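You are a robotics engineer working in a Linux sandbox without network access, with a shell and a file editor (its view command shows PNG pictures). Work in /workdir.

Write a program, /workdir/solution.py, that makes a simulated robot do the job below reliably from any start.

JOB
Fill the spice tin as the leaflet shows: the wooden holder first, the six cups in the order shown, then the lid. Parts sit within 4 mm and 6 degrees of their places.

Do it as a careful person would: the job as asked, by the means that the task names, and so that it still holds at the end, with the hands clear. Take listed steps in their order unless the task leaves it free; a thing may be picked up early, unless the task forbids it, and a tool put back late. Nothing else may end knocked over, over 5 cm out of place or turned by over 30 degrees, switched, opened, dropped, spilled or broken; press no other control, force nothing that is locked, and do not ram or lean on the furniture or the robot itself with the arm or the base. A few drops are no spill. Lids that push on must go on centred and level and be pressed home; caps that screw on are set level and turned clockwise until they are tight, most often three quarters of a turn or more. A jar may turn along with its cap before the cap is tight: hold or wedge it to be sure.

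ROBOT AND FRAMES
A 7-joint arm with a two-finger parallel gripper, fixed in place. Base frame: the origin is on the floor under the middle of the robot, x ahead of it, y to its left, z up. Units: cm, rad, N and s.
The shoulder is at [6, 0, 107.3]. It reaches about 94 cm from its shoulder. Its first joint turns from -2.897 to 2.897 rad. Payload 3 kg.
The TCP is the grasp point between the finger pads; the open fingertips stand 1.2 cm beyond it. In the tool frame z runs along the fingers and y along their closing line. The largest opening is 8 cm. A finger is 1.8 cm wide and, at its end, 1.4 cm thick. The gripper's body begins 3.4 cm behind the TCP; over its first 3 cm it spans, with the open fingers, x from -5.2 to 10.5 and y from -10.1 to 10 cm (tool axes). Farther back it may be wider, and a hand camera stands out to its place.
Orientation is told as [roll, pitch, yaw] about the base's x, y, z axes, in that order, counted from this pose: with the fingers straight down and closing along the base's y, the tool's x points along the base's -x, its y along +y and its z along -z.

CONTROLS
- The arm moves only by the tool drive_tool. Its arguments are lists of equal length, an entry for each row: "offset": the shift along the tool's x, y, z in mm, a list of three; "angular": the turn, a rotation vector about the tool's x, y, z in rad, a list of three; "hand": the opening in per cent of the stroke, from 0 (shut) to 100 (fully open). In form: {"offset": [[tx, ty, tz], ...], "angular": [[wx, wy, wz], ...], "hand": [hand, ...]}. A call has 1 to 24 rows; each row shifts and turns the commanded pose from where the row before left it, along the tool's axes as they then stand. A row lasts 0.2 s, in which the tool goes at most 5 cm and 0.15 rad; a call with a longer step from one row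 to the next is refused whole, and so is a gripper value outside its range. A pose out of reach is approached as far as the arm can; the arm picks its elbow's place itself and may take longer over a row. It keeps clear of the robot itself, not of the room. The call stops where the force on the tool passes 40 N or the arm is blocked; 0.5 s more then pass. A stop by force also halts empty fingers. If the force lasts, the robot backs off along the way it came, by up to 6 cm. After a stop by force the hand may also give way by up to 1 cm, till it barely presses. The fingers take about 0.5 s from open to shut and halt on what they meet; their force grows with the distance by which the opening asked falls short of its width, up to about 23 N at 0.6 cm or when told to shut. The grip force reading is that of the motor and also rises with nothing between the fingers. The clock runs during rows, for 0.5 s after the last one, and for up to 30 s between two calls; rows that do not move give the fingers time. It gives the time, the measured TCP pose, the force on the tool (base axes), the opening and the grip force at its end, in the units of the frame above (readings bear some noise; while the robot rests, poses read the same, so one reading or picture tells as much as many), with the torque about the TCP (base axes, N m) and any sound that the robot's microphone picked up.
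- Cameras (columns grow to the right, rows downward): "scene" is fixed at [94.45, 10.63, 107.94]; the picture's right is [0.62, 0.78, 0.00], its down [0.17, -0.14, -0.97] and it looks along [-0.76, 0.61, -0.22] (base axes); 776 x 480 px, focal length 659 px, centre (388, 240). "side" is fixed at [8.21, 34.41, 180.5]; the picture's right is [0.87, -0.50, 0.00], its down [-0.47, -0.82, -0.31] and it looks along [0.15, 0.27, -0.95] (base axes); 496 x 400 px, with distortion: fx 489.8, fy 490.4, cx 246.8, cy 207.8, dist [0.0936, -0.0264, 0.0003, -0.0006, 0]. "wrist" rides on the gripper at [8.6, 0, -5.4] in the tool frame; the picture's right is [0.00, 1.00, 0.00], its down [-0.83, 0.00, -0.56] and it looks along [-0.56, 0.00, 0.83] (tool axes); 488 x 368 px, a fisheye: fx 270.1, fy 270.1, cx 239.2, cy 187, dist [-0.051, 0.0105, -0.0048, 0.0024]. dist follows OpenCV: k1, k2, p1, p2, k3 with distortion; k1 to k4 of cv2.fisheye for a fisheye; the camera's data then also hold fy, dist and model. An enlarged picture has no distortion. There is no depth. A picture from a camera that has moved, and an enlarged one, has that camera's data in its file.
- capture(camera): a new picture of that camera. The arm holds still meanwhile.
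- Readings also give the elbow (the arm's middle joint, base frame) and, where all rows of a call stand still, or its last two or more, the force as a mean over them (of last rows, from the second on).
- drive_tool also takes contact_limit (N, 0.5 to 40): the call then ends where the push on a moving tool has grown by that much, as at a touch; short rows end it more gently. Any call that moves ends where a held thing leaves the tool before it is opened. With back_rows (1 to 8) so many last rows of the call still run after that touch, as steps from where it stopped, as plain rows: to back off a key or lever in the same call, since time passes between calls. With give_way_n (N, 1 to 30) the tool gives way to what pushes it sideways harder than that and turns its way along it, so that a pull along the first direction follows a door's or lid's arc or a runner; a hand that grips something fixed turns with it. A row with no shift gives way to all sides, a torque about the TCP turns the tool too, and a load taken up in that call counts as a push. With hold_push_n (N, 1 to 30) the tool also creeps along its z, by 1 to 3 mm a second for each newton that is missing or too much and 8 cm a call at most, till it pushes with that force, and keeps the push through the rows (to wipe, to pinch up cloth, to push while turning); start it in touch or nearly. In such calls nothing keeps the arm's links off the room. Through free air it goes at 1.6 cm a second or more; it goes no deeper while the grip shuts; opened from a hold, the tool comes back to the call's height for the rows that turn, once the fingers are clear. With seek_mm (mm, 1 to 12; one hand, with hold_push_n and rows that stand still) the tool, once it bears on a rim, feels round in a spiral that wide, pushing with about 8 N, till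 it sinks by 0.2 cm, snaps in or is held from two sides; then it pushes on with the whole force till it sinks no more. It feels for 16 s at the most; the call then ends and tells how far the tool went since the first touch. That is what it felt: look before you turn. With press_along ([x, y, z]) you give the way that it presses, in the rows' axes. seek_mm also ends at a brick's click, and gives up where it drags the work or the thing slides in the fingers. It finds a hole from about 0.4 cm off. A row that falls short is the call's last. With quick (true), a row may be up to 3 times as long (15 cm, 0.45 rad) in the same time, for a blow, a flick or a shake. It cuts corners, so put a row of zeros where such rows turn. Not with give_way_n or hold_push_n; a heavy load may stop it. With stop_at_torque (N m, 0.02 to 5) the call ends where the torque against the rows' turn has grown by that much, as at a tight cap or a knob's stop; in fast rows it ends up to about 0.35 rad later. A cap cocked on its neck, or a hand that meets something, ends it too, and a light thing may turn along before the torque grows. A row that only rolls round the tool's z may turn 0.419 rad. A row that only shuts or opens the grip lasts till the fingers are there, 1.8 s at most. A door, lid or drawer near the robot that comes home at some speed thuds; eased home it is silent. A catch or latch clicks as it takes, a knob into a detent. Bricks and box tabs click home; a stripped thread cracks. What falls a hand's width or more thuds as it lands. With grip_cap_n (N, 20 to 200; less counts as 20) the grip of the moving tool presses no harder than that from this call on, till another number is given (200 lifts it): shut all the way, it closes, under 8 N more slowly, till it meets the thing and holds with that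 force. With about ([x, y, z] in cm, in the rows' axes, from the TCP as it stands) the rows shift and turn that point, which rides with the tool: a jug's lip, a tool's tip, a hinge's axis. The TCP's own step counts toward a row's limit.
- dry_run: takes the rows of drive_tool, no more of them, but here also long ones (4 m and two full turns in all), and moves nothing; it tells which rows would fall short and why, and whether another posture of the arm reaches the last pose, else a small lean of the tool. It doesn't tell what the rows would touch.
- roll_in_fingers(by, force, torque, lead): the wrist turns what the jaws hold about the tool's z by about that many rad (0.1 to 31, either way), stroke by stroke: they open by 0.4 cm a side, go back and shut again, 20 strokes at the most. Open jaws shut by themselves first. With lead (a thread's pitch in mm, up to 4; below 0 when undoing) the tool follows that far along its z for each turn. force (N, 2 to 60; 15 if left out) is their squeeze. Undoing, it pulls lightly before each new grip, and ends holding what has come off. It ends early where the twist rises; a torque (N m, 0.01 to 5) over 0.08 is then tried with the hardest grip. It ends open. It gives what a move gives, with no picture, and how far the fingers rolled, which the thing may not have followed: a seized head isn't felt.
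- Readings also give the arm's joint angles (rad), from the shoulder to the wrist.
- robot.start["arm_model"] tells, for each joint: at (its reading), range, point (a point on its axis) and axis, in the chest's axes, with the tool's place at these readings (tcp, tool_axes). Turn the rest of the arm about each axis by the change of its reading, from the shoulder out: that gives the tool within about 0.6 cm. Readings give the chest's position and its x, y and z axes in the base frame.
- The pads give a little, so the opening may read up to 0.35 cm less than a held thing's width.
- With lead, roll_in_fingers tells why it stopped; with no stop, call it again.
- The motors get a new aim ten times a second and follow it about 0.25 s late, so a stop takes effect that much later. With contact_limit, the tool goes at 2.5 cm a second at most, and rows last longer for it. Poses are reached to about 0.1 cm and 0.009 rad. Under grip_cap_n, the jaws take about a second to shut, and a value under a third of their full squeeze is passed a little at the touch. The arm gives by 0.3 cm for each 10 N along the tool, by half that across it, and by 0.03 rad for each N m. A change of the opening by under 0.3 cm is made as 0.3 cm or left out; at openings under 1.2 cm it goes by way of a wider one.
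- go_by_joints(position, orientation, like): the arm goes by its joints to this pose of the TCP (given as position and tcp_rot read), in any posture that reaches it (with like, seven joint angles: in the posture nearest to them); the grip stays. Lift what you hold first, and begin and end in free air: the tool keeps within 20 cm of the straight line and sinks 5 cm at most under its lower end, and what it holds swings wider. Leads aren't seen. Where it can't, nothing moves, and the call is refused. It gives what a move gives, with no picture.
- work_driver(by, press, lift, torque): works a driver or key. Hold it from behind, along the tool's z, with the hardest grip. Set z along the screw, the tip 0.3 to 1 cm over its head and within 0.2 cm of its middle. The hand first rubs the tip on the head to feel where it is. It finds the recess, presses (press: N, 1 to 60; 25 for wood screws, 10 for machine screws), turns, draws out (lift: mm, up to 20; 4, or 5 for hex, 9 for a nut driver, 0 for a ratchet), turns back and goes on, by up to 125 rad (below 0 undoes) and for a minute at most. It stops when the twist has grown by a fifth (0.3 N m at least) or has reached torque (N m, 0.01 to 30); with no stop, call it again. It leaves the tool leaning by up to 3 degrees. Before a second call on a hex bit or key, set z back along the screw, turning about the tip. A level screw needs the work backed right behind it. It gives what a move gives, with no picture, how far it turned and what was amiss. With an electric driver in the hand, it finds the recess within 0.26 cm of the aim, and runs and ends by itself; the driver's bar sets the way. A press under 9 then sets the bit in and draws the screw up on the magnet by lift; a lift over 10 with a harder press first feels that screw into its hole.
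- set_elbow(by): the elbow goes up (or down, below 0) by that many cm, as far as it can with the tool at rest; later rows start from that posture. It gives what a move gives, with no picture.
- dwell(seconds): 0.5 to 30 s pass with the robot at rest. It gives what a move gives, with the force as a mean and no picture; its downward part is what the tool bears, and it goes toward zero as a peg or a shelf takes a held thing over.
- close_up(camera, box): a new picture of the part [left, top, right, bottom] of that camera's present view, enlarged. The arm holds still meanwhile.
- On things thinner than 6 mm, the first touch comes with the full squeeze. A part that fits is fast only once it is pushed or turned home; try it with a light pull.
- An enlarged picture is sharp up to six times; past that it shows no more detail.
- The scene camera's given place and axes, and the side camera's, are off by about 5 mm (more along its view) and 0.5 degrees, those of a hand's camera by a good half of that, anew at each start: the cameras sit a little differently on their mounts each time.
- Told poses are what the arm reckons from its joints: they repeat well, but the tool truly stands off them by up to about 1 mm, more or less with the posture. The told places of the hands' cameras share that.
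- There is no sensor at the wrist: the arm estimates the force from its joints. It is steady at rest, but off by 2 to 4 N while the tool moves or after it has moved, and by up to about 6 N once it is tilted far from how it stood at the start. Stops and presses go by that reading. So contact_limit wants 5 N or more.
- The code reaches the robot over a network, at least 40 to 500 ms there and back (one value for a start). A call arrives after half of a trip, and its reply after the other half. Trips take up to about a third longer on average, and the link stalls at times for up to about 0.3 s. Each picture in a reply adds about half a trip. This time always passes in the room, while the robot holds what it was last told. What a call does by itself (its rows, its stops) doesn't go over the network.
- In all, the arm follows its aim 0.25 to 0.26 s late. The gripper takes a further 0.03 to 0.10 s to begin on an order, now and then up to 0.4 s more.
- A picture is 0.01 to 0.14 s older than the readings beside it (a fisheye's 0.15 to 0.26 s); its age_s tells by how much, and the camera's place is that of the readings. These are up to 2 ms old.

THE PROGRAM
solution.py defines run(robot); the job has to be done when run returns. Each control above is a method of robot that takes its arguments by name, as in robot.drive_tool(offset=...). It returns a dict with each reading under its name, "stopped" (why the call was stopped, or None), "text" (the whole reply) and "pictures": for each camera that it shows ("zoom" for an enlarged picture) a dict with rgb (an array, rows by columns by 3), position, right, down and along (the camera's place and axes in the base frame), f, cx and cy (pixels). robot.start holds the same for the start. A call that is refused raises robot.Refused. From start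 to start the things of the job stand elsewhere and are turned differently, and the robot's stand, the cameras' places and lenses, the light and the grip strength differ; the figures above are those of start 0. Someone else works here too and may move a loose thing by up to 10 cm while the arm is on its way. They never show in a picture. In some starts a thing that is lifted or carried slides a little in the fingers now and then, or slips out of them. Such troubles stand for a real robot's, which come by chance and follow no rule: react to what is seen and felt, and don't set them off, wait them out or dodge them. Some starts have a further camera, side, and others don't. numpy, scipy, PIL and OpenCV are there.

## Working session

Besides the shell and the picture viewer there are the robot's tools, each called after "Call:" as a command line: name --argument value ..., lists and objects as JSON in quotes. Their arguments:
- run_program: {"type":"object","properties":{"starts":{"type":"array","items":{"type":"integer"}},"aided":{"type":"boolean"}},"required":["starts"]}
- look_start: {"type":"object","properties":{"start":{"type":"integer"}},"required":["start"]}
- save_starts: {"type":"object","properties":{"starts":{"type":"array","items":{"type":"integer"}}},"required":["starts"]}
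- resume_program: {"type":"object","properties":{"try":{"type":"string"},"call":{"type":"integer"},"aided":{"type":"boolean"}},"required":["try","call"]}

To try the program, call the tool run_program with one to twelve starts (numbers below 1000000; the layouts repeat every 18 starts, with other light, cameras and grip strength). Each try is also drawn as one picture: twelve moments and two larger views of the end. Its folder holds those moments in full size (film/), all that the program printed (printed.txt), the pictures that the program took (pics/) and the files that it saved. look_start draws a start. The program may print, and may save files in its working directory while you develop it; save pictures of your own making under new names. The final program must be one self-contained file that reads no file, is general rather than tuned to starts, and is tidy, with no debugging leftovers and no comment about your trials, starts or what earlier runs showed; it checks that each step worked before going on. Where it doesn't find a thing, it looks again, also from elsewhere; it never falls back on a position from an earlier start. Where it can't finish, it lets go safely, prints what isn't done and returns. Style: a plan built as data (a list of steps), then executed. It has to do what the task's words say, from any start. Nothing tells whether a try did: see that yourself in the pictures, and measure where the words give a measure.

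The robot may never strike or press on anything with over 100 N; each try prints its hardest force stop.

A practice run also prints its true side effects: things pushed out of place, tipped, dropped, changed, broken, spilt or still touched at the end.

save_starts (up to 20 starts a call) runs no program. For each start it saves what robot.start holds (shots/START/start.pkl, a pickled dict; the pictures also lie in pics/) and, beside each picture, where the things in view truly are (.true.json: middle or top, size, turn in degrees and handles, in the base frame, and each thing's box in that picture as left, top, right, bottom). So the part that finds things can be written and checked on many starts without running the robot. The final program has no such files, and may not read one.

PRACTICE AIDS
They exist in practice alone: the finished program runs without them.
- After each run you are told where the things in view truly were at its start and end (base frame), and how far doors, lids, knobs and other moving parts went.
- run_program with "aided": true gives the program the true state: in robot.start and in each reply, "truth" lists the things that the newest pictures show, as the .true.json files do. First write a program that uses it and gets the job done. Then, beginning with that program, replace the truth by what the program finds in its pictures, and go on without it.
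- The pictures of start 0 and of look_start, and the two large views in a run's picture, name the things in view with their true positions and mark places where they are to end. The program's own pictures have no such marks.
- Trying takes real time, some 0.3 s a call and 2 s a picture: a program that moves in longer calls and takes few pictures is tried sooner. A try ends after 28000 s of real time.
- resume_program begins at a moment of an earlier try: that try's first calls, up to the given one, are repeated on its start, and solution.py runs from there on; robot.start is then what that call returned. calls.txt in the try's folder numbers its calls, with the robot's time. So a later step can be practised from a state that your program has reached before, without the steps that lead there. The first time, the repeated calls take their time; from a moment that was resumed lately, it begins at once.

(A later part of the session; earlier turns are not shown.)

View /tmp/a.png

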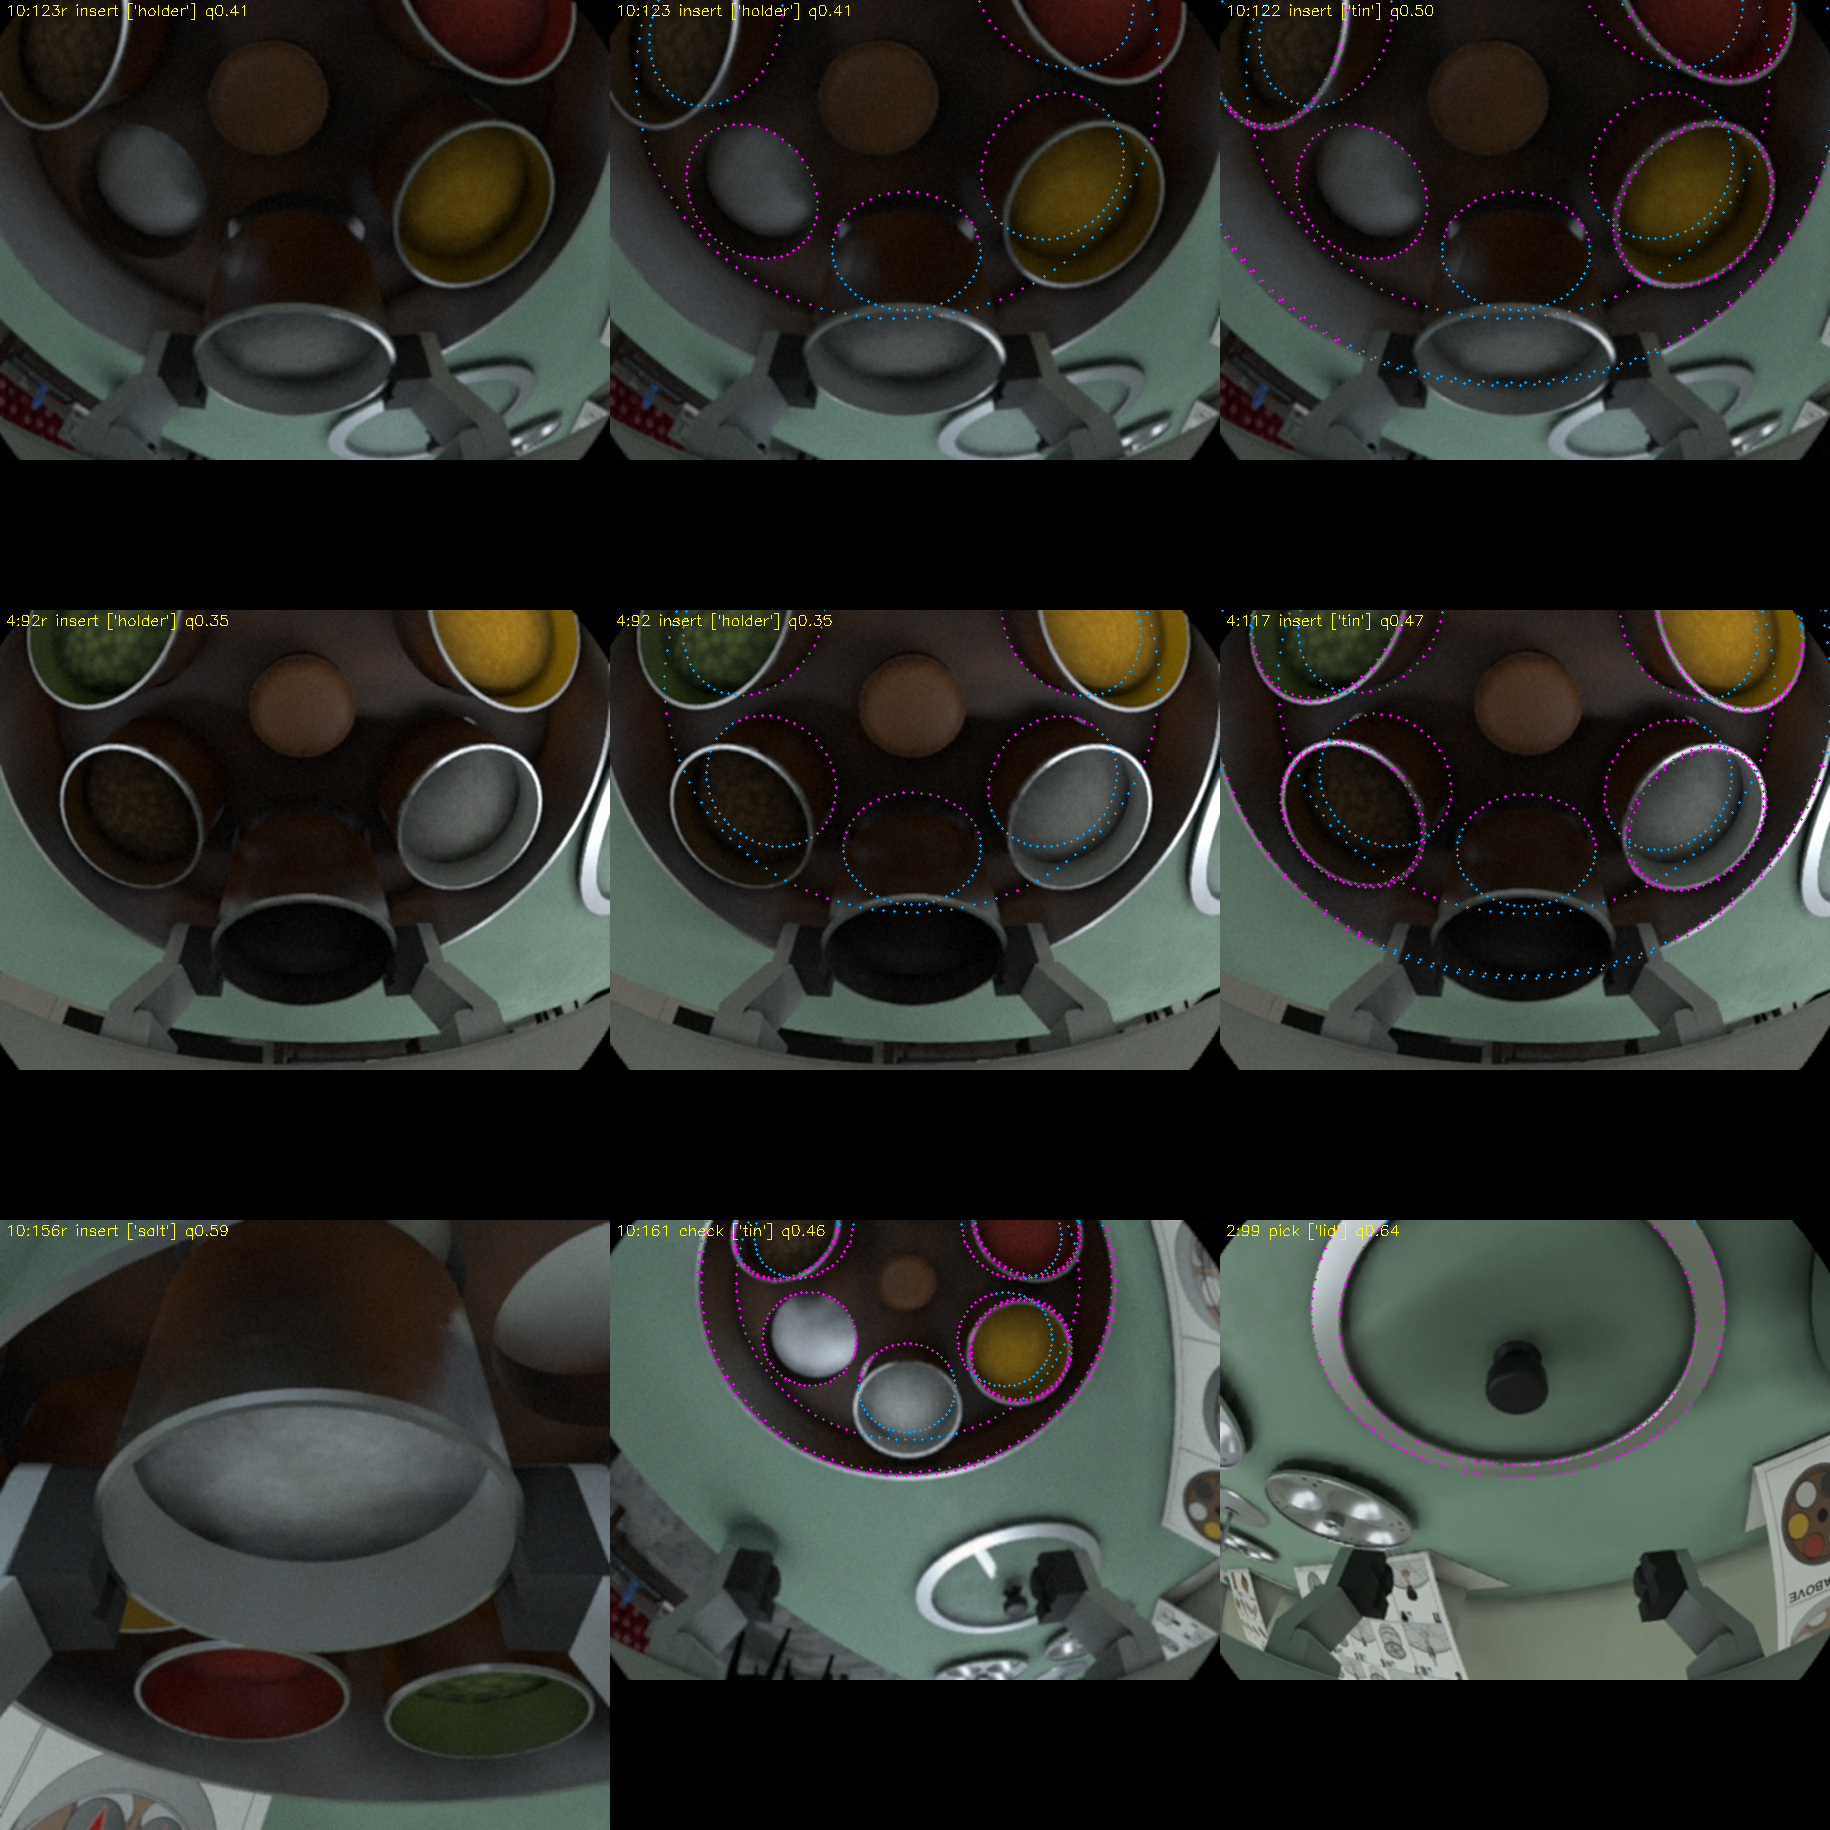

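```bash
cd /workdir && cat build.sh && wc -l src/*.py dev/*.py && cat src/0*.py src/10_geometry.py src/20_vision.py
```

```text
#!/bin/sh
cd /workdir
if [ "$1" = final ]; then cat src/[0-9]*.py > solution.py; else cat src/[0-9]*.py dev/tail.py > solution.py; fi
python -c "import ast;ast.parse(open('solution.py').read())" && wc -l solution.py
  108 src/10_geometry.py
  271 src/20_vision.py
  127 src/30_arm.py
   69 src/40_grip.py
  131 src/50_eye.py
  279 src/60_job.py
   59 dev/base.py
   31 dev/c1.py
   10 dev/c2.py
   24 dev/c3.py
   13 dev/f1.py
   29 dev/f2.py
   10 dev/f3.py
   22 dev/f4.py
   27 dev/gather.py
   14 dev/lib.py
   52 dev/m1.py
   53 dev/m2.py
   10 dev/mont.py
   14 dev/p1.py
   10 dev/qs.py
   12 dev/see.py
    6 dev/show.py
    6 dev/sub.py
   26 dev/t1.py
   43 dev/t2.py
   57 dev/tail.py
 1513 total
"""Fill the spice tin as its leaflet shows: the holder, the six cups, then the lid.

Every part is found with the hand camera, measured again in the fingers, lowered under a
force guard and checked in a new picture. Units: cm, rad, N. Poses are 4 x 4 matrices.
"""
from dataclasses import dataclass

import cv2
import numpy as np
from scipy.optimize import least_squares
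from scipy.spatial.transform import Rotation

UP = np.array([0.0, 0.0, 1.0])


# ---------------------------------------------------------------- poses

def frame(position=(0, 0, 0), turn=(0, 0, 0)):
    """The pose with this position and rotation vector."""
    pose = np.eye(4)
    pose[:3, :3] = Rotation.from_rotvec(turn).as_matrix()
    pose[:3, 3] = position
    return pose


def nudge(pose, shift=(0, 0, 0), turn=(0, 0, 0)):
    """The pose shifted along, and turned on the spot about, the base's axes."""
    moved = frame(pose[:3, 3] + shift, turn)
    moved[:3, :3] = moved[:3, :3] @ pose[:3, :3]
    return moved


def carry(pose, points):
    return points @ pose[:3, :3].T + pose[:3, 3]


def relative(pose, other):
    return np.linalg.inv(pose) @ other


def bearing(vector):
    return np.arctan2(vector[1], vector[0])


def direction(angle):
    return np.array([np.cos(angle), np.sin(angle), 0.0])


def wrap(angle, period=2 * np.pi):
    return (angle + period / 2) % period - period / 2


def tilt(pose):
    return np.arccos(np.clip(pose[2, 2], -1, 1))


def apart(pose, other):
    """Distance between two poses as seen from above."""
    return np.linalg.norm(pose[:2, 3] - other[:2, 3])


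def circle(centre, radius, count):
    angles = np.linspace(0, 2 * np.pi, count, endpoint=False)
    return centre + radius * np.column_stack([np.cos(angles), np.sin(angles), 0 * angles])


# ---------------------------------------------------------------- parts

@dataclass(frozen=True)
class Shape:
    """A round part. Its origin is the middle of its top face's edges, z points up."""
    rings: tuple            # visible circular edges: x, y, z, radius
    solids: tuple           # tubes about its axis: inner radius, outer radius, bottom, top
    foot: float             # from the origin down to what it stands on
    grip_z: float = 0.0     # height at which the fingers take it
    width: float = 0.0      # its width there
    turns: int = 72         # in how many turns about its axis it counts as the same

    @property
    def radius(self):
        return self.rings[0][3]


HOLES = circle(np.zeros(3), 6.2, 6)
CUP = Shape(rings=((0, 0, 0, 2.6), (0, 0, 0, 2.49)),
            solids=((0, 2.6, -4.2, 0),), foot=4.2, grip_z=0.0, width=5.1)
HOLDER = Shape(rings=((0, 0, 0, 9.4), *((*hole, 2.7) for hole in HOLES)),
               solids=((0, 9.4, -1.6, 0), (0, 1.25, 0, 2.7)), foot=1.6, grip_z=2.0, width=2.5, turns=6)
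LID = Shape(rings=((0, 0, 0, 10.05), (0, 0, 0, 8.54)),
            solids=((8.5, 10.05, -0.85, 0), (0, 1.25, 0, 2.45)), foot=0.85, grip_z=1.8, width=2.5)
TIN = Shape(rings=((0, 0, 0, 10.0), (0, 0, 0, 9.755)), solids=((9.75, 10.0, -5.1, 0),), foot=5.1)
SPICES = ("chilli", "turmeric", "cumin", "fennel", "salt", "mustard")
SHAPES = {"tin": TIN, "holder": HOLDER, "lid": LID, **dict.fromkeys(SPICES, CUP)}
TABLE_HEIGHT = 74.0         # nominal; every part's height is measured


def distance_to(bodies, points):
    """Distance of each point from the nearest of the bodies, given as (shape, pose)."""
    nearest = np.full(points.shape[:-1], np.inf)
    for shape, pose in bodies:
        local = (points - pose[:3, 3]) @ pose[:3, :3]
        radius, height = np.hypot(local[..., 0], local[..., 1]), local[..., 2]
        for inner, outer, bottom, top in shape.solids:
            across = np.maximum(radius - outer, inner - radius if inner else -np.inf)
            along = np.maximum(height - top, bottom - height)
            outside = np.hypot(np.maximum(across, 0), np.maximum(along, 0))
            nearest = np.minimum(nearest, outside + np.minimum(np.maximum(across, along), 0))
    return nearest


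# ---------------------------------------------------------------- pictures

VIVID = 2 * np.eye(3) - 1 / 3     # doubles hue against brightness: steel differs little else


def edge_field(image, blur):
    """Edge direction (as a doubled angle) at every pixel, of length 0 (flat) to 1 (clear)."""
    image = cv2.GaussianBlur(cv2.transform(image, VIVID), (0, 0), blur)
    slope = cv2.Sobel(image, -1, 1, 0) + 1j * cv2.Sobel(image, -1, 0, 1)
    power = (np.abs(slope) ** 2).sum(-1)
    grain = np.median(power[power > 0]) if power.any() else 1.0
    field = (slope ** 2).sum(-1) / (power + 6 * grain + 60)
    return np.dstack([field.real, field.imag]).astype(np.float32)


def read_at(image, pixels):
    """Values of an image at any array of pixel positions; zero outside of it."""
    flat = pixels.reshape(-1, 2).astype(np.float32)
    padded = np.resize(flat, (-(-len(flat) // 1000), 1000, 2))
    values = cv2.remap(image, padded, None, cv2.INTER_LINEAR)
    return values.reshape(-1, image.shape[2])[:len(flat)].reshape(*pixels.shape[:-1], -1)


def told_pose(picture):
    """The pose of a picture's camera as the robot tells it."""
    axes = np.column_stack([picture[axis] for axis in ("right", "down", "along")])
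    return frame(picture["position"], Rotation.from_matrix(axes).as_rotvec())


def project(lens, camera, points):
    """Pixel positions of points, for a picture's lens at a camera pose."""
    x, y, z = np.moveaxis((points - camera[:3, 3]) @ camera[:3, :3], -1, 0)
    if lens.get("model") == "fisheye":
        across = np.hypot(x, y) + 1e-9
        angle = np.arctan2(across, z)
        scale = angle * np.polyval([*lens["dist"][::-1], 1], np.minimum(angle, 1.3) ** 2) / across
    else:
        scale = 1 / np.maximum(z, 1e-3)
        if lens.get("model") == "radial":
            spread = np.minimum((x * x + y * y) * scale ** 2, 1)
            scale = scale * np.polyval([lens["dist"][1], lens["dist"][0], 1], spread)
    return np.stack([lens["f"] * x * scale + lens["cx"] - 0.5,
                     lens.get("fy", lens["f"]) * y * scale + lens["cy"] - 0.5], -1)


def finger_thickness(depth):
    """How thick a finger is at this depth along the tool's z."""
    return np.interp(depth, [-2.1, -0.3, 1.2], [2.7, 1.75, 1.45])


class View:
    """A picture with its camera, and with the hand that stands in the way of that camera."""

    def __init__(self, picture, camera=None, tool=None, opening=0.0):
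        self.picture, self.tool, self.opening = picture, tool, opening
        self.camera = told_pose(picture) if camera is None else camera
        self.image = picture["rgb"].astype(np.float32)
        self.smooth = cv2.GaussianBlur(self.image, (0, 0), 0.8)
        self.field = edge_field(self.image, 0.9)

    def project(self, points):
        return project(self.picture, self.camera, points)

    def sees(self, points, bodies=()):
        """Which points lie in the picture, hidden by neither the hand nor the bodies."""
        pixels = self.project(points)
        size = np.array(self.image.shape[1::-1])
        seen = np.all((pixels > 4) & (pixels < size - 5), -1)
        if self.picture.get("model") == "fisheye":
            seen &= np.linalg.norm(pixels - size / 2, axis=-1) < 0.56 * size[0]
        rays = self.camera[:3, 3] - points
        if self.tool is not None:
            eye, ahead = relative(self.tool, self.camera)[:3, 3], -rays @ self.tool[:3, :3]
            for depth in (1.2, 0.7, 0.1, -0.5, -1.3, -2.1, -3.3):
                share = (depth - eye[2]) / np.maximum(ahead[..., 2], 1e-6)
                x, y = eye[0] + share * ahead[..., 0], np.abs(eye[1] + share * ahead[..., 1])
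                half = finger_thickness(depth) / 2
                finger = (np.abs(x) < 1.3) & (np.abs(y - self.opening / 2 - half) < half + 0.2)
                seen &= ~((share < 1) & (finger | ((depth < -3) & (x < 2.6))))
        lengths = np.linalg.norm(rays, axis=-1, keepdims=True)
        steps = np.arange(0.1, 14, 0.25)
        along = points[..., None, :] + (rays / lengths)[..., None, :] * steps[:, None]
        margin = np.minimum(0.12, 0.2 * steps - 0.05)
        return seen & np.all(distance_to(bodies, along) > margin, -1)

    def colour_at(self, points):
        return np.log(read_at(self.smooth, self.project(points)) + 4)

    def table_colour(self):
        """The colour of the green table top, or None if too little of it shows."""
        colours = np.log(self.smooth[::3, ::3].reshape(-1, 3) + 4)
        green = colours[(colours @ [-1, 2, -1] > 0.27) & (colours @ [-1, 1, 0] > 0.13)
                        & (colours @ [0, 1, -1] < 0.45)]
        return np.median(green, 0) if len(green) > 0.05 * len(colours) else None


# ---------------------------------------------------------------- measuring a part

def outline(bodies):
    """Points along the bodies' edges, and the edges' directions there."""
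    points, tangents = [], []
    for shape, pose in bodies:
        for x, y, z, radius in shape.rings:
            spokes = circle(np.zeros(3), 1.0, int(60 * radius ** 0.6))
            points.append(carry(pose, [x, y, z] + radius * spokes))
            tangents.append(np.cross(UP, spokes) @ pose[:3, :3].T)
    return np.vstack(points), np.vstack(tangents)


def image_normals(view, points, tangents):
    along = view.project(points + 0.01 * tangents) - view.project(points)
    along /= np.linalg.norm(along, axis=-1, keepdims=True) + 1e-12
    return np.stack([along[..., 1], -along[..., 0]], -1)


def edge_match(field, pixels, normals):
    """How well the edge field agrees with edges of these normals at these pixels."""
    doubled = np.stack([normals[..., 0] ** 2 - normals[..., 1] ** 2, 2 * normals.prod(-1)], -1)
    return (read_at(field, pixels) * doubled).sum(-1)


def search_change(view, points, tangents, pivot, spread):
    """The shift and turn within the spread that lay these edges best on the picture's.

    Random trials narrow down from a blurred edge field to a sharp one. They are drawn along
    the directions in which the edges' image changes independently.
    """
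    random = np.random.default_rng()
    normals, arms = image_normals(view, points, tangents), points - pivot
    moves = [*np.eye(3), *(np.cross(axis, arms) for axis in np.eye(3))]
    rates = [((view.project(points + 0.01 * move) - view.project(points)) * normals).sum(-1) / 0.01
             for move in moves]
    _, gains, ways = np.linalg.svd(np.transpose(rates) * spread / len(points) ** 0.5, full_matrices=False)
    best, reach, blur = np.zeros((1, 6)), np.ones(6), max(1.5, gains[0] / 6)
    while True:
        trials = np.repeat(best, 1800 // len(best), 0)
        trials = trials + (random.uniform(-1, 1, trials.shape) * reach) @ ways * spread
        trials = np.clip(np.vstack([best, trials]), -1.2 * spread, 1.2 * spread)
        turns = Rotation.from_rotvec(trials[:, 3:]).as_matrix().transpose(0, 2, 1)
        moved = arms @ turns + pivot + trials[:, None, :3]
        score = edge_match(cv2.GaussianBlur(view.field, (0, 0), blur), view.project(moved),
                           image_normals(view, moved, tangents @ turns)).mean(-1)
        best = trials[np.argsort(-score)[:24]]
        if blur < 0.8:
            return best[0]
        reach = np.minimum(reach, 1.2 * blur / (gains + 1e-9))
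        blur /= 1.6


def nearest_edges(view, pixels, normals, window):
    """Where the picture's edge lies along each normal, and how clear it is (0 to 1)."""
    offsets = np.arange(-window - 1, window + 1.01, 0.25)
    profiles = read_at(view.smooth, pixels[:, None] + offsets[:, None] * normals[:, None])
    contrast = np.linalg.norm((profiles[:, 6:] - profiles[:, :-6]) @ VIVID, axis=-1)
    offsets = offsets[4:-4]
    before, here, after = contrast[:, :-2], contrast[:, 1:-1], contrast[:, 2:]
    peaks = np.where((here >= before) & (here > after), np.sqrt(here), 0)
    pick = np.arange(len(pixels)), (peaks / (1 + (offsets / window) ** 2)).argmax(1)
    fine = 0.5 * (before - after)[pick] / np.minimum((before + after - 2 * here)[pick], -1e-6)
    found = pixels + (offsets[pick[1]] + 0.25 * np.clip(fine, -1, 1))[:, None] * normals
    return found, np.where(peaks[pick] > 0, np.clip(edge_match(view.field, found, normals), 0, 1), 0)


def fit(view, group, spread, others=()):
    """The motion that lays the edges of a rigid group of bodies on the picture's.

    The spread bounds its shift along the base's axes and its turn about them, at the first
    body. Returns the share of the visible edges that the picture confirms, and the motion.
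    """
    spread, pivot = np.maximum(spread, 1e-4), group[0][1][:3, 3]
    points, tangents = outline(group)

    def motion(change):
        return frame(pivot + change[:3], change[3:]) @ frame(-pivot)

    def visible(change):
        moved = [(shape, motion(change) @ pose) for shape, pose in group]
        return np.flatnonzero(view.sees(carry(motion(change), points), [*moved, *others]))

    def misses(change):
        return ((view.project(carry(motion(change), points[seen])) - edges) * normals).sum(-1)

    change, seen = np.zeros(6), visible(np.zeros(6))
    if len(seen) >= 50:
        few = seen[::max(1, len(seen) // 120)]
        change = search_change(view, points[few], tangents[few], pivot, spread)
        seen = visible(change)
    if len(seen) < 50:
        return 0.0, np.eye(4)
    for window in (2.5, 2.0, 1.5, 1.5):
        moved = carry(motion(change), points[seen])
        normals = image_normals(view, moved, tangents[seen] @ motion(change)[:3, :3].T)
        edges, clear = nearest_edges(view, view.project(moved), normals, window)
        for _ in range(3):
            weights = np.sqrt(clear / (1 + (misses(change) / (0.35 * window)) ** 2))
            change = least_squares(lambda c: np.r_[weights * misses(c), 2 * c / spread],
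                                   change, x_scale=spread, method="lm", max_nfev=30).x
    return float(np.mean((np.abs(misses(change)) < 0.9) & (clear > 0.25))), motion(change)


# ---------------------------------------------------------------- finding parts

# Against the table top: log red/green, log blue/green, log green; then the tolerance of each.
COLOURS = {
    "table": ((0.0, 0.0, -0.2), (0.09, 0.11, 1.2)),
    "steel": ((0.15, 0.09, 0.1), (0.08, 0.11, 0.9)),
    "wood": ((0.55, -0.22, -0.9), (0.22, 0.22, 0.8)),
    "chilli": ((1.05, 0.0, -1.25), (0.45, 0.25, 0.9)),
    "turmeric": ((0.47, -1.0, -0.35), (0.2, 0.42, 0.8)),
    "cumin": ((0.41, -0.18, -1.05), (0.13, 0.18, 0.75)),
    "fennel": ((0.04, -0.36, -0.65), (0.12, 0.2, 0.75)),
    "salt": ((0.16, 0.11, -0.05), (0.08, 0.1, 0.6)),
    "mustard": ((0.21, 0.12, -1.35), (0.14, 0.15, 0.6)),
}
# How a part looks from above: in each zone (from radius, to radius) a colour shows or does not.
ZONES = {
    "tin": (("table", False, 7.5, 9.7), ("table", True, 10.4, 11.4)),
    "holder": (("wood", True, 0, 3.3), ("wood", True, 8.7, 9.3), ("wood", False, 10.5, 11.5)),
    "lid": (("steel", True, 8.7, 9.8), ("steel", False, 4.0, 7.8)),
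    **{name: ((name, True, 0, 2.1), (name, False, 3.0, 3.8)) for name in SPICES},
}


def likeness(colours, name):
    """From 0 to 1: how much log colours, taken against the table's, look like the named one."""
    middle, tolerance = COLOURS[name]
    misses = (colours @ np.array([[1, -1, 0], [0, -1, 1], [0, 1, 0]]).T - middle) / tolerance
    return 1 / (1 + (misses ** 2).sum(-1) ** 2)


def spice_in(view, cup, table_colour):
    """The spice that the cup at this pose looks to hold."""
    points = np.vstack([circle(-0.3 * UP, radius, 24) for radius in (0.4, 0.9, 1.4)])
    colour = np.percentile(view.colour_at(carry(cup, points)), 70, axis=0) - table_colour
    return max(SPICES, key=lambda name: likeness(colour, name))


def spot(view, name, centre, span, table_colour, bodies=()):
    """Up to three places, on the level of the centre, that look like the part; the best first."""
    shape = SHAPES[name]
    pitch = 0.15 if shape is CUP else 0.2
    half = int((shape.radius + 2) / pitch)
    steps = pitch * np.arange(-int(span / pitch) - half, int(span / pitch) + half + 1)
    grid = centre + np.stack(np.broadcast_arrays(steps, steps[:, None], 0.0), -1)
    seen = cv2.resize(view.sees(grid[::4, ::4], bodies).astype(np.float32), grid.shape[1::-1]) > 0.99
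    pixels = view.project(grid)
    field = edge_field(read_at(view.image, pixels) * seen[..., None], 1.0)
    colours = np.log(read_at(view.smooth, pixels) + 4) - table_colour
    y, x = np.mgrid[-half:half + 1, -half:half + 1] * pitch
    radius, angle = np.hypot(x, y), 2 * np.arctan2(y, x)

    def gather(layer, kernel):
        return cv2.filter2D((layer * seen).astype(np.float32), -1, kernel)[half:-half, half:-half]

    def mean_over(zone, *layers):
        total = sum(gather(layer, zone * weight) for layer, weight in layers)
        return np.clip(total / np.maximum(gather(seen, zone), 0.4 * zone.sum()), 0, 1)

    rims = sum(np.exp(-0.5 * ((radius - ring[3]) / (1.2 * pitch)) ** 2)
               for ring in shape.rings if ring[:2] == (0, 0))
    score = mean_over(rims, (field[..., 0], np.cos(angle)), (field[..., 1], np.sin(angle)))
    for colour, shows, inner, outer in ZONES[name]:
        match = likeness(colours, colour)
        score *= mean_over(1.0 * ((radius >= inner) & (radius <= outer)), (match if shows else 1 - match, 1))
    places, grid, least = [], grid[half:-half, half:-half], max(0.06, 0.4 * score.max())
    while len(places) < 3 and score.max() > least:
        places.append(grid[np.unravel_index(score.argmax(), score.shape)])
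        score[np.linalg.norm(grid - places[-1], axis=-1) < 0.6 * shape.radius] = 0
    return placescat: 'src/0*.py': No such file or directory
```

```bash
cd /workdir && cat src/30_arm.py src/40_grip.py src/50_eye.py
```

```text
# ---------------------------------------------------------------- arm

SHOULDER = np.array([6.0, 0.0, 107.3])
FINGERS_DOWN = frame(turn=(0, np.pi, 0))
ARM_REACH = 71.2            # shoulder to wrist, just short of a stretched elbow
TWIST_RANGE = (-1.85, 3.45)  # the hand's heading against the arm's azimuth
STROKE = 8.0


class Trouble(Exception):
    """A step has not worked and may be tried again."""


class Slipped(Trouble):
    """The part has left the fingers."""


def azimuth(position):
    return bearing(position - SHOULDER)


def tool_pose(position, heading, lean=0.0):
    """Fingers down, camera behind; leaning points the fingers towards the heading."""
    return frame(position, heading * UP) @ frame(turn=(0, -lean, 0)) @ FINGERS_DOWN


def heading_of(tool):
    return bearing(tool[:3, 1]) - np.pi / 2


def twist_of(tool):
    middle = np.mean(TWIST_RANGE)
    return middle + wrap(heading_of(tool) - azimuth(tool[:3, 3]) - middle)


def overreach(tool):
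    """How far the wrist would lie beyond the arm's reach; below 0 where it is within."""
    flange = tool[:3, 3] - 20.7 * tool[:3, 2] - SHOULDER
    along = flange @ tool[:3, 2]
    across = np.linalg.norm(flange - along * tool[:3, 2])
    return np.hypot(along, across - 8.8) - ARM_REACH


def reachable(tool):
    return overreach(tool) <= 0 and TWIST_RANGE[0] <= twist_of(tool) <= TWIST_RANGE[1]


def within_reach(tool):
    """The pose, drawn towards the robot as far as its reach demands."""
    while overreach(tool) > 0.3:
        tool = nudge(tool, -0.1 * direction(azimuth(tool[:3, 3])))
    return tool


def path_between(start, goal, step):
    """Poses along a straight line, eased at both ends, turning the way the wrist allows."""
    upright = [nudge(p, turn=-heading_of(p) * UP)[:3, :3] for p in (start, goal)]
    bend = Rotation.from_matrix(upright[1] @ upright[0].T).as_rotvec()
    shift, twist = goal[:3, 3] - start[:3, 3], twist_of(goal) - twist_of(start)
    swing = abs(twist) + abs(wrap(azimuth(goal[:3, 3]) - azimuth(start[:3, 3])))
    rows = max(np.linalg.norm(shift) / step, np.hypot(swing, np.linalg.norm(bend)) / 0.115)
    speeds = np.ones(max(1, int(np.ceil(rows))))
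    if len(speeds) > 2:
        speeds = np.r_[1 / 3, 2 / 3, speeds[2:], 2 / 3, 1 / 3]
    poses = []
    for part in np.cumsum(speeds) / speeds.sum():
        pose = frame(start[:3, 3] + part * shift, part * bend)
        pose[:3, :3] = pose[:3, :3] @ upright[0]
        heading = azimuth(pose[:3, 3]) + twist_of(start) + part * twist
        poses.append(within_reach(nudge(pose, turn=heading * UP)))
    return poses


class Arm:
    """Moves the tool to absolute poses."""

    def __init__(self, robot):
        self.robot = robot
        self.reading = robot.start
        self.aim = self.pose
        self.gap = STROKE
        self.held = None

    @property
    def pose(self):
        turn = Rotation.from_euler("xyz", self.reading["tcp_rot"]).as_rotvec()
        return frame(self.reading["position"], turn) @ FINGERS_DOWN

    @property
    def opening(self):
        return self.reading["opening"]

    def drive(self, poses, **options):
        """Run through the poses. False if a touch or a limit has ended the move early."""
        for first in range(0, len(poses), 24):
            chunk = poses[first:first + 24]
            steps = [relative(a, b) for a, b in zip([self.aim] + chunk, chunk)]
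            self.reading = self.robot.drive_tool(
                offset=[(10 * step[:3, 3]).tolist() for step in steps],
                angular=[Rotation.from_matrix(step[:3, :3]).as_rotvec().tolist() for step in steps],
                hand=[100 * self.gap / STROKE] * len(steps), **options)
            stopped = self.reading["stopped"]
            self.follow(chunk[-1], stopped)
            if self.held and (self.opening < 1.0 or "left the tool" in (stopped or "")):
                raise Slipped("it slipped out of the fingers")
            if stopped:
                return False
        return True

    def follow(self, aim, stopped):
        """Keep track of the pose that the robot itself takes for the commanded one."""
        miss = relative(aim, self.pose)
        turn = Rotation.from_matrix(miss[:3, :3]).as_rotvec()
        share = 1.0 if stopped or np.linalg.norm(miss[:3, 3]) > 1.5 else 0.15
        self.aim = aim @ frame(share * miss[:3, 3], share * turn)

    def move(self, *goals, step=3.0, **options):
        poses = [self.aim]
        for goal in goals:
            poses += path_between(poses[-1], goal, step)
        return self.drive(poses[1:] + [poses[-1]], **options)

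    def set_gap(self, gap):
        self.gap = float(np.clip(gap, 0, STROKE))
        self.drive([self.aim] * 2)



# ---------------------------------------------------------------- choosing a grip

HEADINGS = np.linspace(0, 2 * np.pi, 72, endpoint=False)
LEANS = np.arange(-0.8, 0.36, 0.05)     # beyond these the camera or the hand's body comes too low


def hand_points(gap):
    """Points on the fingers and on the underside of the hand and its camera, in the tool frame."""
    fingers = [(x, side * (gap / 2 + part * finger_thickness(depth)), depth)
               for depth in (1.2, 0.6, 0.0, -0.6, -1.3, -2.1) for x in (-0.9, 0, 0.9)
               for part in (0, 0.5, 1) for side in (-1, 1)]
    body = [(x, y, z) for x, z, half in ((-2.1, -3.3, 10), (2.1, -3.3, 10), (-5.2, -6, 5), (10, -5.4, 4))
            for y in np.arange(-half, half + 1)]
    return np.array(fingers + body)


def clearance(tools, gap, bodies):
    """How far the hand stays from the bodies and the table at each of the tool poses."""
    points = hand_points(gap) @ tools[:, :3, :3].transpose(0, 2, 1) + tools[:, None, :3, 3]
    near = [(shape, pose) for shape, pose in bodies if apart(pose, tools[0]) < shape.radius + 16]
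    return np.minimum(distance_to(near, points), points[..., 2] - TABLE_HEIGHT).min(1)


def widest_gap(tool, shape, bodies):
    """The opening round a part that leaves the fingers as much room outside as inside."""
    plays = np.arange(0.3, 1.3, 0.1)
    room = [min(play, clearance(tool[None], shape.width + 2 * play, bodies)[0] + 0.1) for play in plays]
    return shape.width + 2 * plays[np.argmax(room)]


def rate_tools(tools, gap, bodies, room):
    """What speaks against each tool pose: lack of reach, or less than the wanted room."""
    reach = np.array([(0 if reachable(tool) else 50) + 0.1 * max(0, overreach(tool) + 1.5)
                      + 0.5 * max(0, abs(twist_of(tool) - np.mean(TWIST_RANGE)) - 2.45) for tool in tools])
    return reach + 3 * np.maximum(0, room - clearance(tools, gap, bodies))


def tools_about(pose, grip, turns):
    """The tool poses that hold a part at this pose, for each of its turns about its axis."""
    return np.array([pose @ frame(turn=angle * UP) @ grip for angle in HEADINGS[::len(HEADINGS) // turns]])


def rate_placing(tools, shape, bodies, tin):
    """As rate_tools, and the camera should stand over the tin to see into it."""
    camera = tools[:, :2, 3] + 8.6 * tools[:, :2, 0]
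    return rate_tools(tools, shape.width + 0.5, bodies, 0.4) + 0.02 * np.linalg.norm(camera - tin[:2, 3], axis=1)


def choose_grip(shape, pose, goal, bodies, tin):
    """The tool's pose in a part's frame that suits both where the part is and where it goes."""
    best = (np.inf, None)
    for lean in sorted(LEANS, key=abs):
        for offset in (0.0, 0.5, -0.5) if shape is CUP else (0.0,):
            cost = abs(lean) + 0.3 * abs(offset)
            if cost >= best[0]:
                continue
            grip = tool_pose((offset, 0, shape.grip_z), 0.0, lean)
            picks, places = (tools_about(end, grip, len(HEADINGS)) for end in (pose, goal))
            picking = rate_tools(picks, shape.width + 1.4, bodies, 0.8)
            picking += [0.02 * abs(twist_of(tool)) for tool in picks]
            placing = rate_placing(places, shape, bodies, tin).reshape(shape.turns, -1).min(0)
            costs = cost + picking + np.tile(placing, shape.turns)
            if costs.min() < best[0]:
                best = costs.min(), relative(pose, picks[costs.argmin()])
    if best[0] >= 50:
        raise Trouble("it is out of reach")
    return best[1]


# ---------------------------------------------------------------- knowing where the parts are

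# How far a part may be from its expected pose: along x, y, z, then about them.
STANDING = (1.0, 1.0, 0.8, 0.0, 0.0, 0.15)
JUST_FOUND = (1.0, 1.0, 0.8, 0.0, 0.0, 0.53)
ASKEW = (1.5, 1.5, 2.0, 0.4, 0.4, 0.53)
LOOSE = (0.7, 0.7, 0.7, 0.15, 0.15, 0.15)
SETTLED = (0.3, 0.3, 0.15, 0.0, 0.0, 0.03)
# The share of its visible edges that a picture has to show of a known part, and of a new find.
KNOWN, NEW = 0.5, 0.66


class Eye:
    """Finds and measures the parts with the hand camera, and remembers their poses."""

    def __init__(self, robot, arm):
        self.robot, self.arm = robot, arm
        self.lens = robot.start["pictures"]["wrist"]
        self.mount = relative(arm.pose, told_pose(self.lens))
        self.table_colour = None
        self.poses = {}             # in the base frame, but the held part's in the tool frame
        self.packed = ["tin"]       # the tin and what moves with it

    @property
    def camera(self):
        return self.arm.pose @ self.mount

    def pose(self, name):
        return self.arm.pose @ self.poses[name] if name == self.arm.held else self.poses[name]

    def keep(self, name, pose):
        self.poses[name] = relative(self.arm.pose, pose) if name == self.arm.held else pose

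    def hold(self, name):
        """Note which part rides with the tool from now on, if any."""
        poses = {known: self.pose(known) for known in self.poses}
        self.arm.held = name
        for known, pose in poses.items():
            self.keep(known, pose)

    def bodies_but(self, *names):
        return [(SHAPES[name], self.pose(name)) for name in self.poses if name not in names]

    def view_of(self, reply, camera):
        return View(reply["pictures"][camera], self.camera, self.arm.pose, self.arm.opening)

    def wide(self):
        view = self.view_of(self.robot.capture(camera="wrist"), "wrist")
        if view.table_colour() is not None:
            self.table_colour = view.table_colour()
        return view

    def zoom(self, pose, radius):
        """A picture, as large as can be, of the disc of this radius about the pose."""
        pixels = project(self.lens, self.camera, carry(pose, circle(np.zeros(3), radius, 36)))
        size = np.array(self.lens["rgb"].shape[1::-1])
        box = np.r_[np.clip(pixels.min(0), 0, size - 40), np.clip(pixels.max(0), 40, size)]
        if max(box[2:] - box[:2]) > 0.65 * size[0]:
            return self.wide()
        return self.view_of(self.robot.close_up(camera="wrist", box=box.astype(int).tolist()), "zoom")

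    def measure(self, names, spread, new_place=None):
        """Measure parts as one rigid group, near the first one's pose. False if they aren't there."""
        first, known = names[0], new_place is None
        guess = self.pose(first) if known else new_place
        group = [(SHAPES[first], guess)]
        group += [(SHAPES[name], guess @ relative(self.pose(first), self.pose(name))) for name in names[1:]]
        view = self.zoom(guess, SHAPES[first].radius + spread[0])
        spread = np.array(spread) * (1, 1, 1, 1, 1, "holder" in names)
        quality, motion = 0.0, np.eye(4)
        for share in (1.0, 0.3, 1.0):
            if quality < 0.9:
                trial = fit(view, group, share * spread, self.bodies_but(*names))
                quality, motion = max((quality, motion), trial, key=lambda result: result[0])
        if quality < (KNOWN if known else NEW):
            return False
        if not known and first in SPICES and spice_in(view, motion @ guess, self.table_colour) != first:
            return False
        for name, (_, pose) in zip(names, group):
            self.keep(name, motion @ pose)
        return True

    def group(self, name):
        return self.packed if name == "tin" else [name]

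    def locate(self, names, centre, span, fallen=False):
        """Search one wide picture for parts, and confirm each close up. Returns those not found."""
        view = self.wide()
        if self.table_colour is None:
            return names
        hiding = [(SHAPES[name], self.pose(name)) for name in [self.arm.held] if name]
        rests = ((0.0, JUST_FOUND), (0.0, ASKEW), (2.5, ASKEW), (5.0, ASKEW)) if fallen else ((0.0, JUST_FOUND),)

        def found(name):
            last = self.poses[name] if name == "tin" and name in self.poses else np.eye(4)
            for rise, spread in rests:
                level = np.r_[centre[:2], TABLE_HEIGHT + SHAPES[name].foot + rise]
                for place in spot(view, name, level, span, self.table_colour, hiding):
                    if self.measure(self.group(name), spread, nudge(last, place - last[:3, 3])):
                        return True
            return False

        return [name for name in names if not found(name)]

    def track(self, name):
        """Measure a part anew where it was; if it is gone, search the picture round about."""
        spread = STANDING if tilt(self.pose(name)) < 0.02 else LOOSE
        if not self.measure(self.group(name), spread) and self.locate([name], self.pose(name)[:3, 3], 16):
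            raise Trouble(f"the {name} is not where it was")

    def track_held(self):
        if not (self.measure([self.arm.held], LOOSE) or self.measure([self.arm.held], ASKEW)):
            raise Trouble("it cannot be made out in the fingers")

    def adjust_mount(self, sightings):
        """Correct the camera's mount so that sightings of one point agree. False if none does.

        A sighting is the tool's pose, and the point as the camera measured it from there.
        """
        def misses(values):
            mount = self.mount @ frame(values[:3], values[3:])
            points = np.array([carry(tool @ mount, point) for tool, point in sightings])
            return (points - points.mean(0)).ravel()

        values = least_squares(lambda v: np.r_[misses(v) / 0.03, v[:3] / 0.3, v[3:] / 0.005], np.zeros(6)).x
        if np.abs(misses(values)).max() > 0.12:
            return False
        self.mount = self.mount @ frame(values[:3], values[3:])
        return True
```

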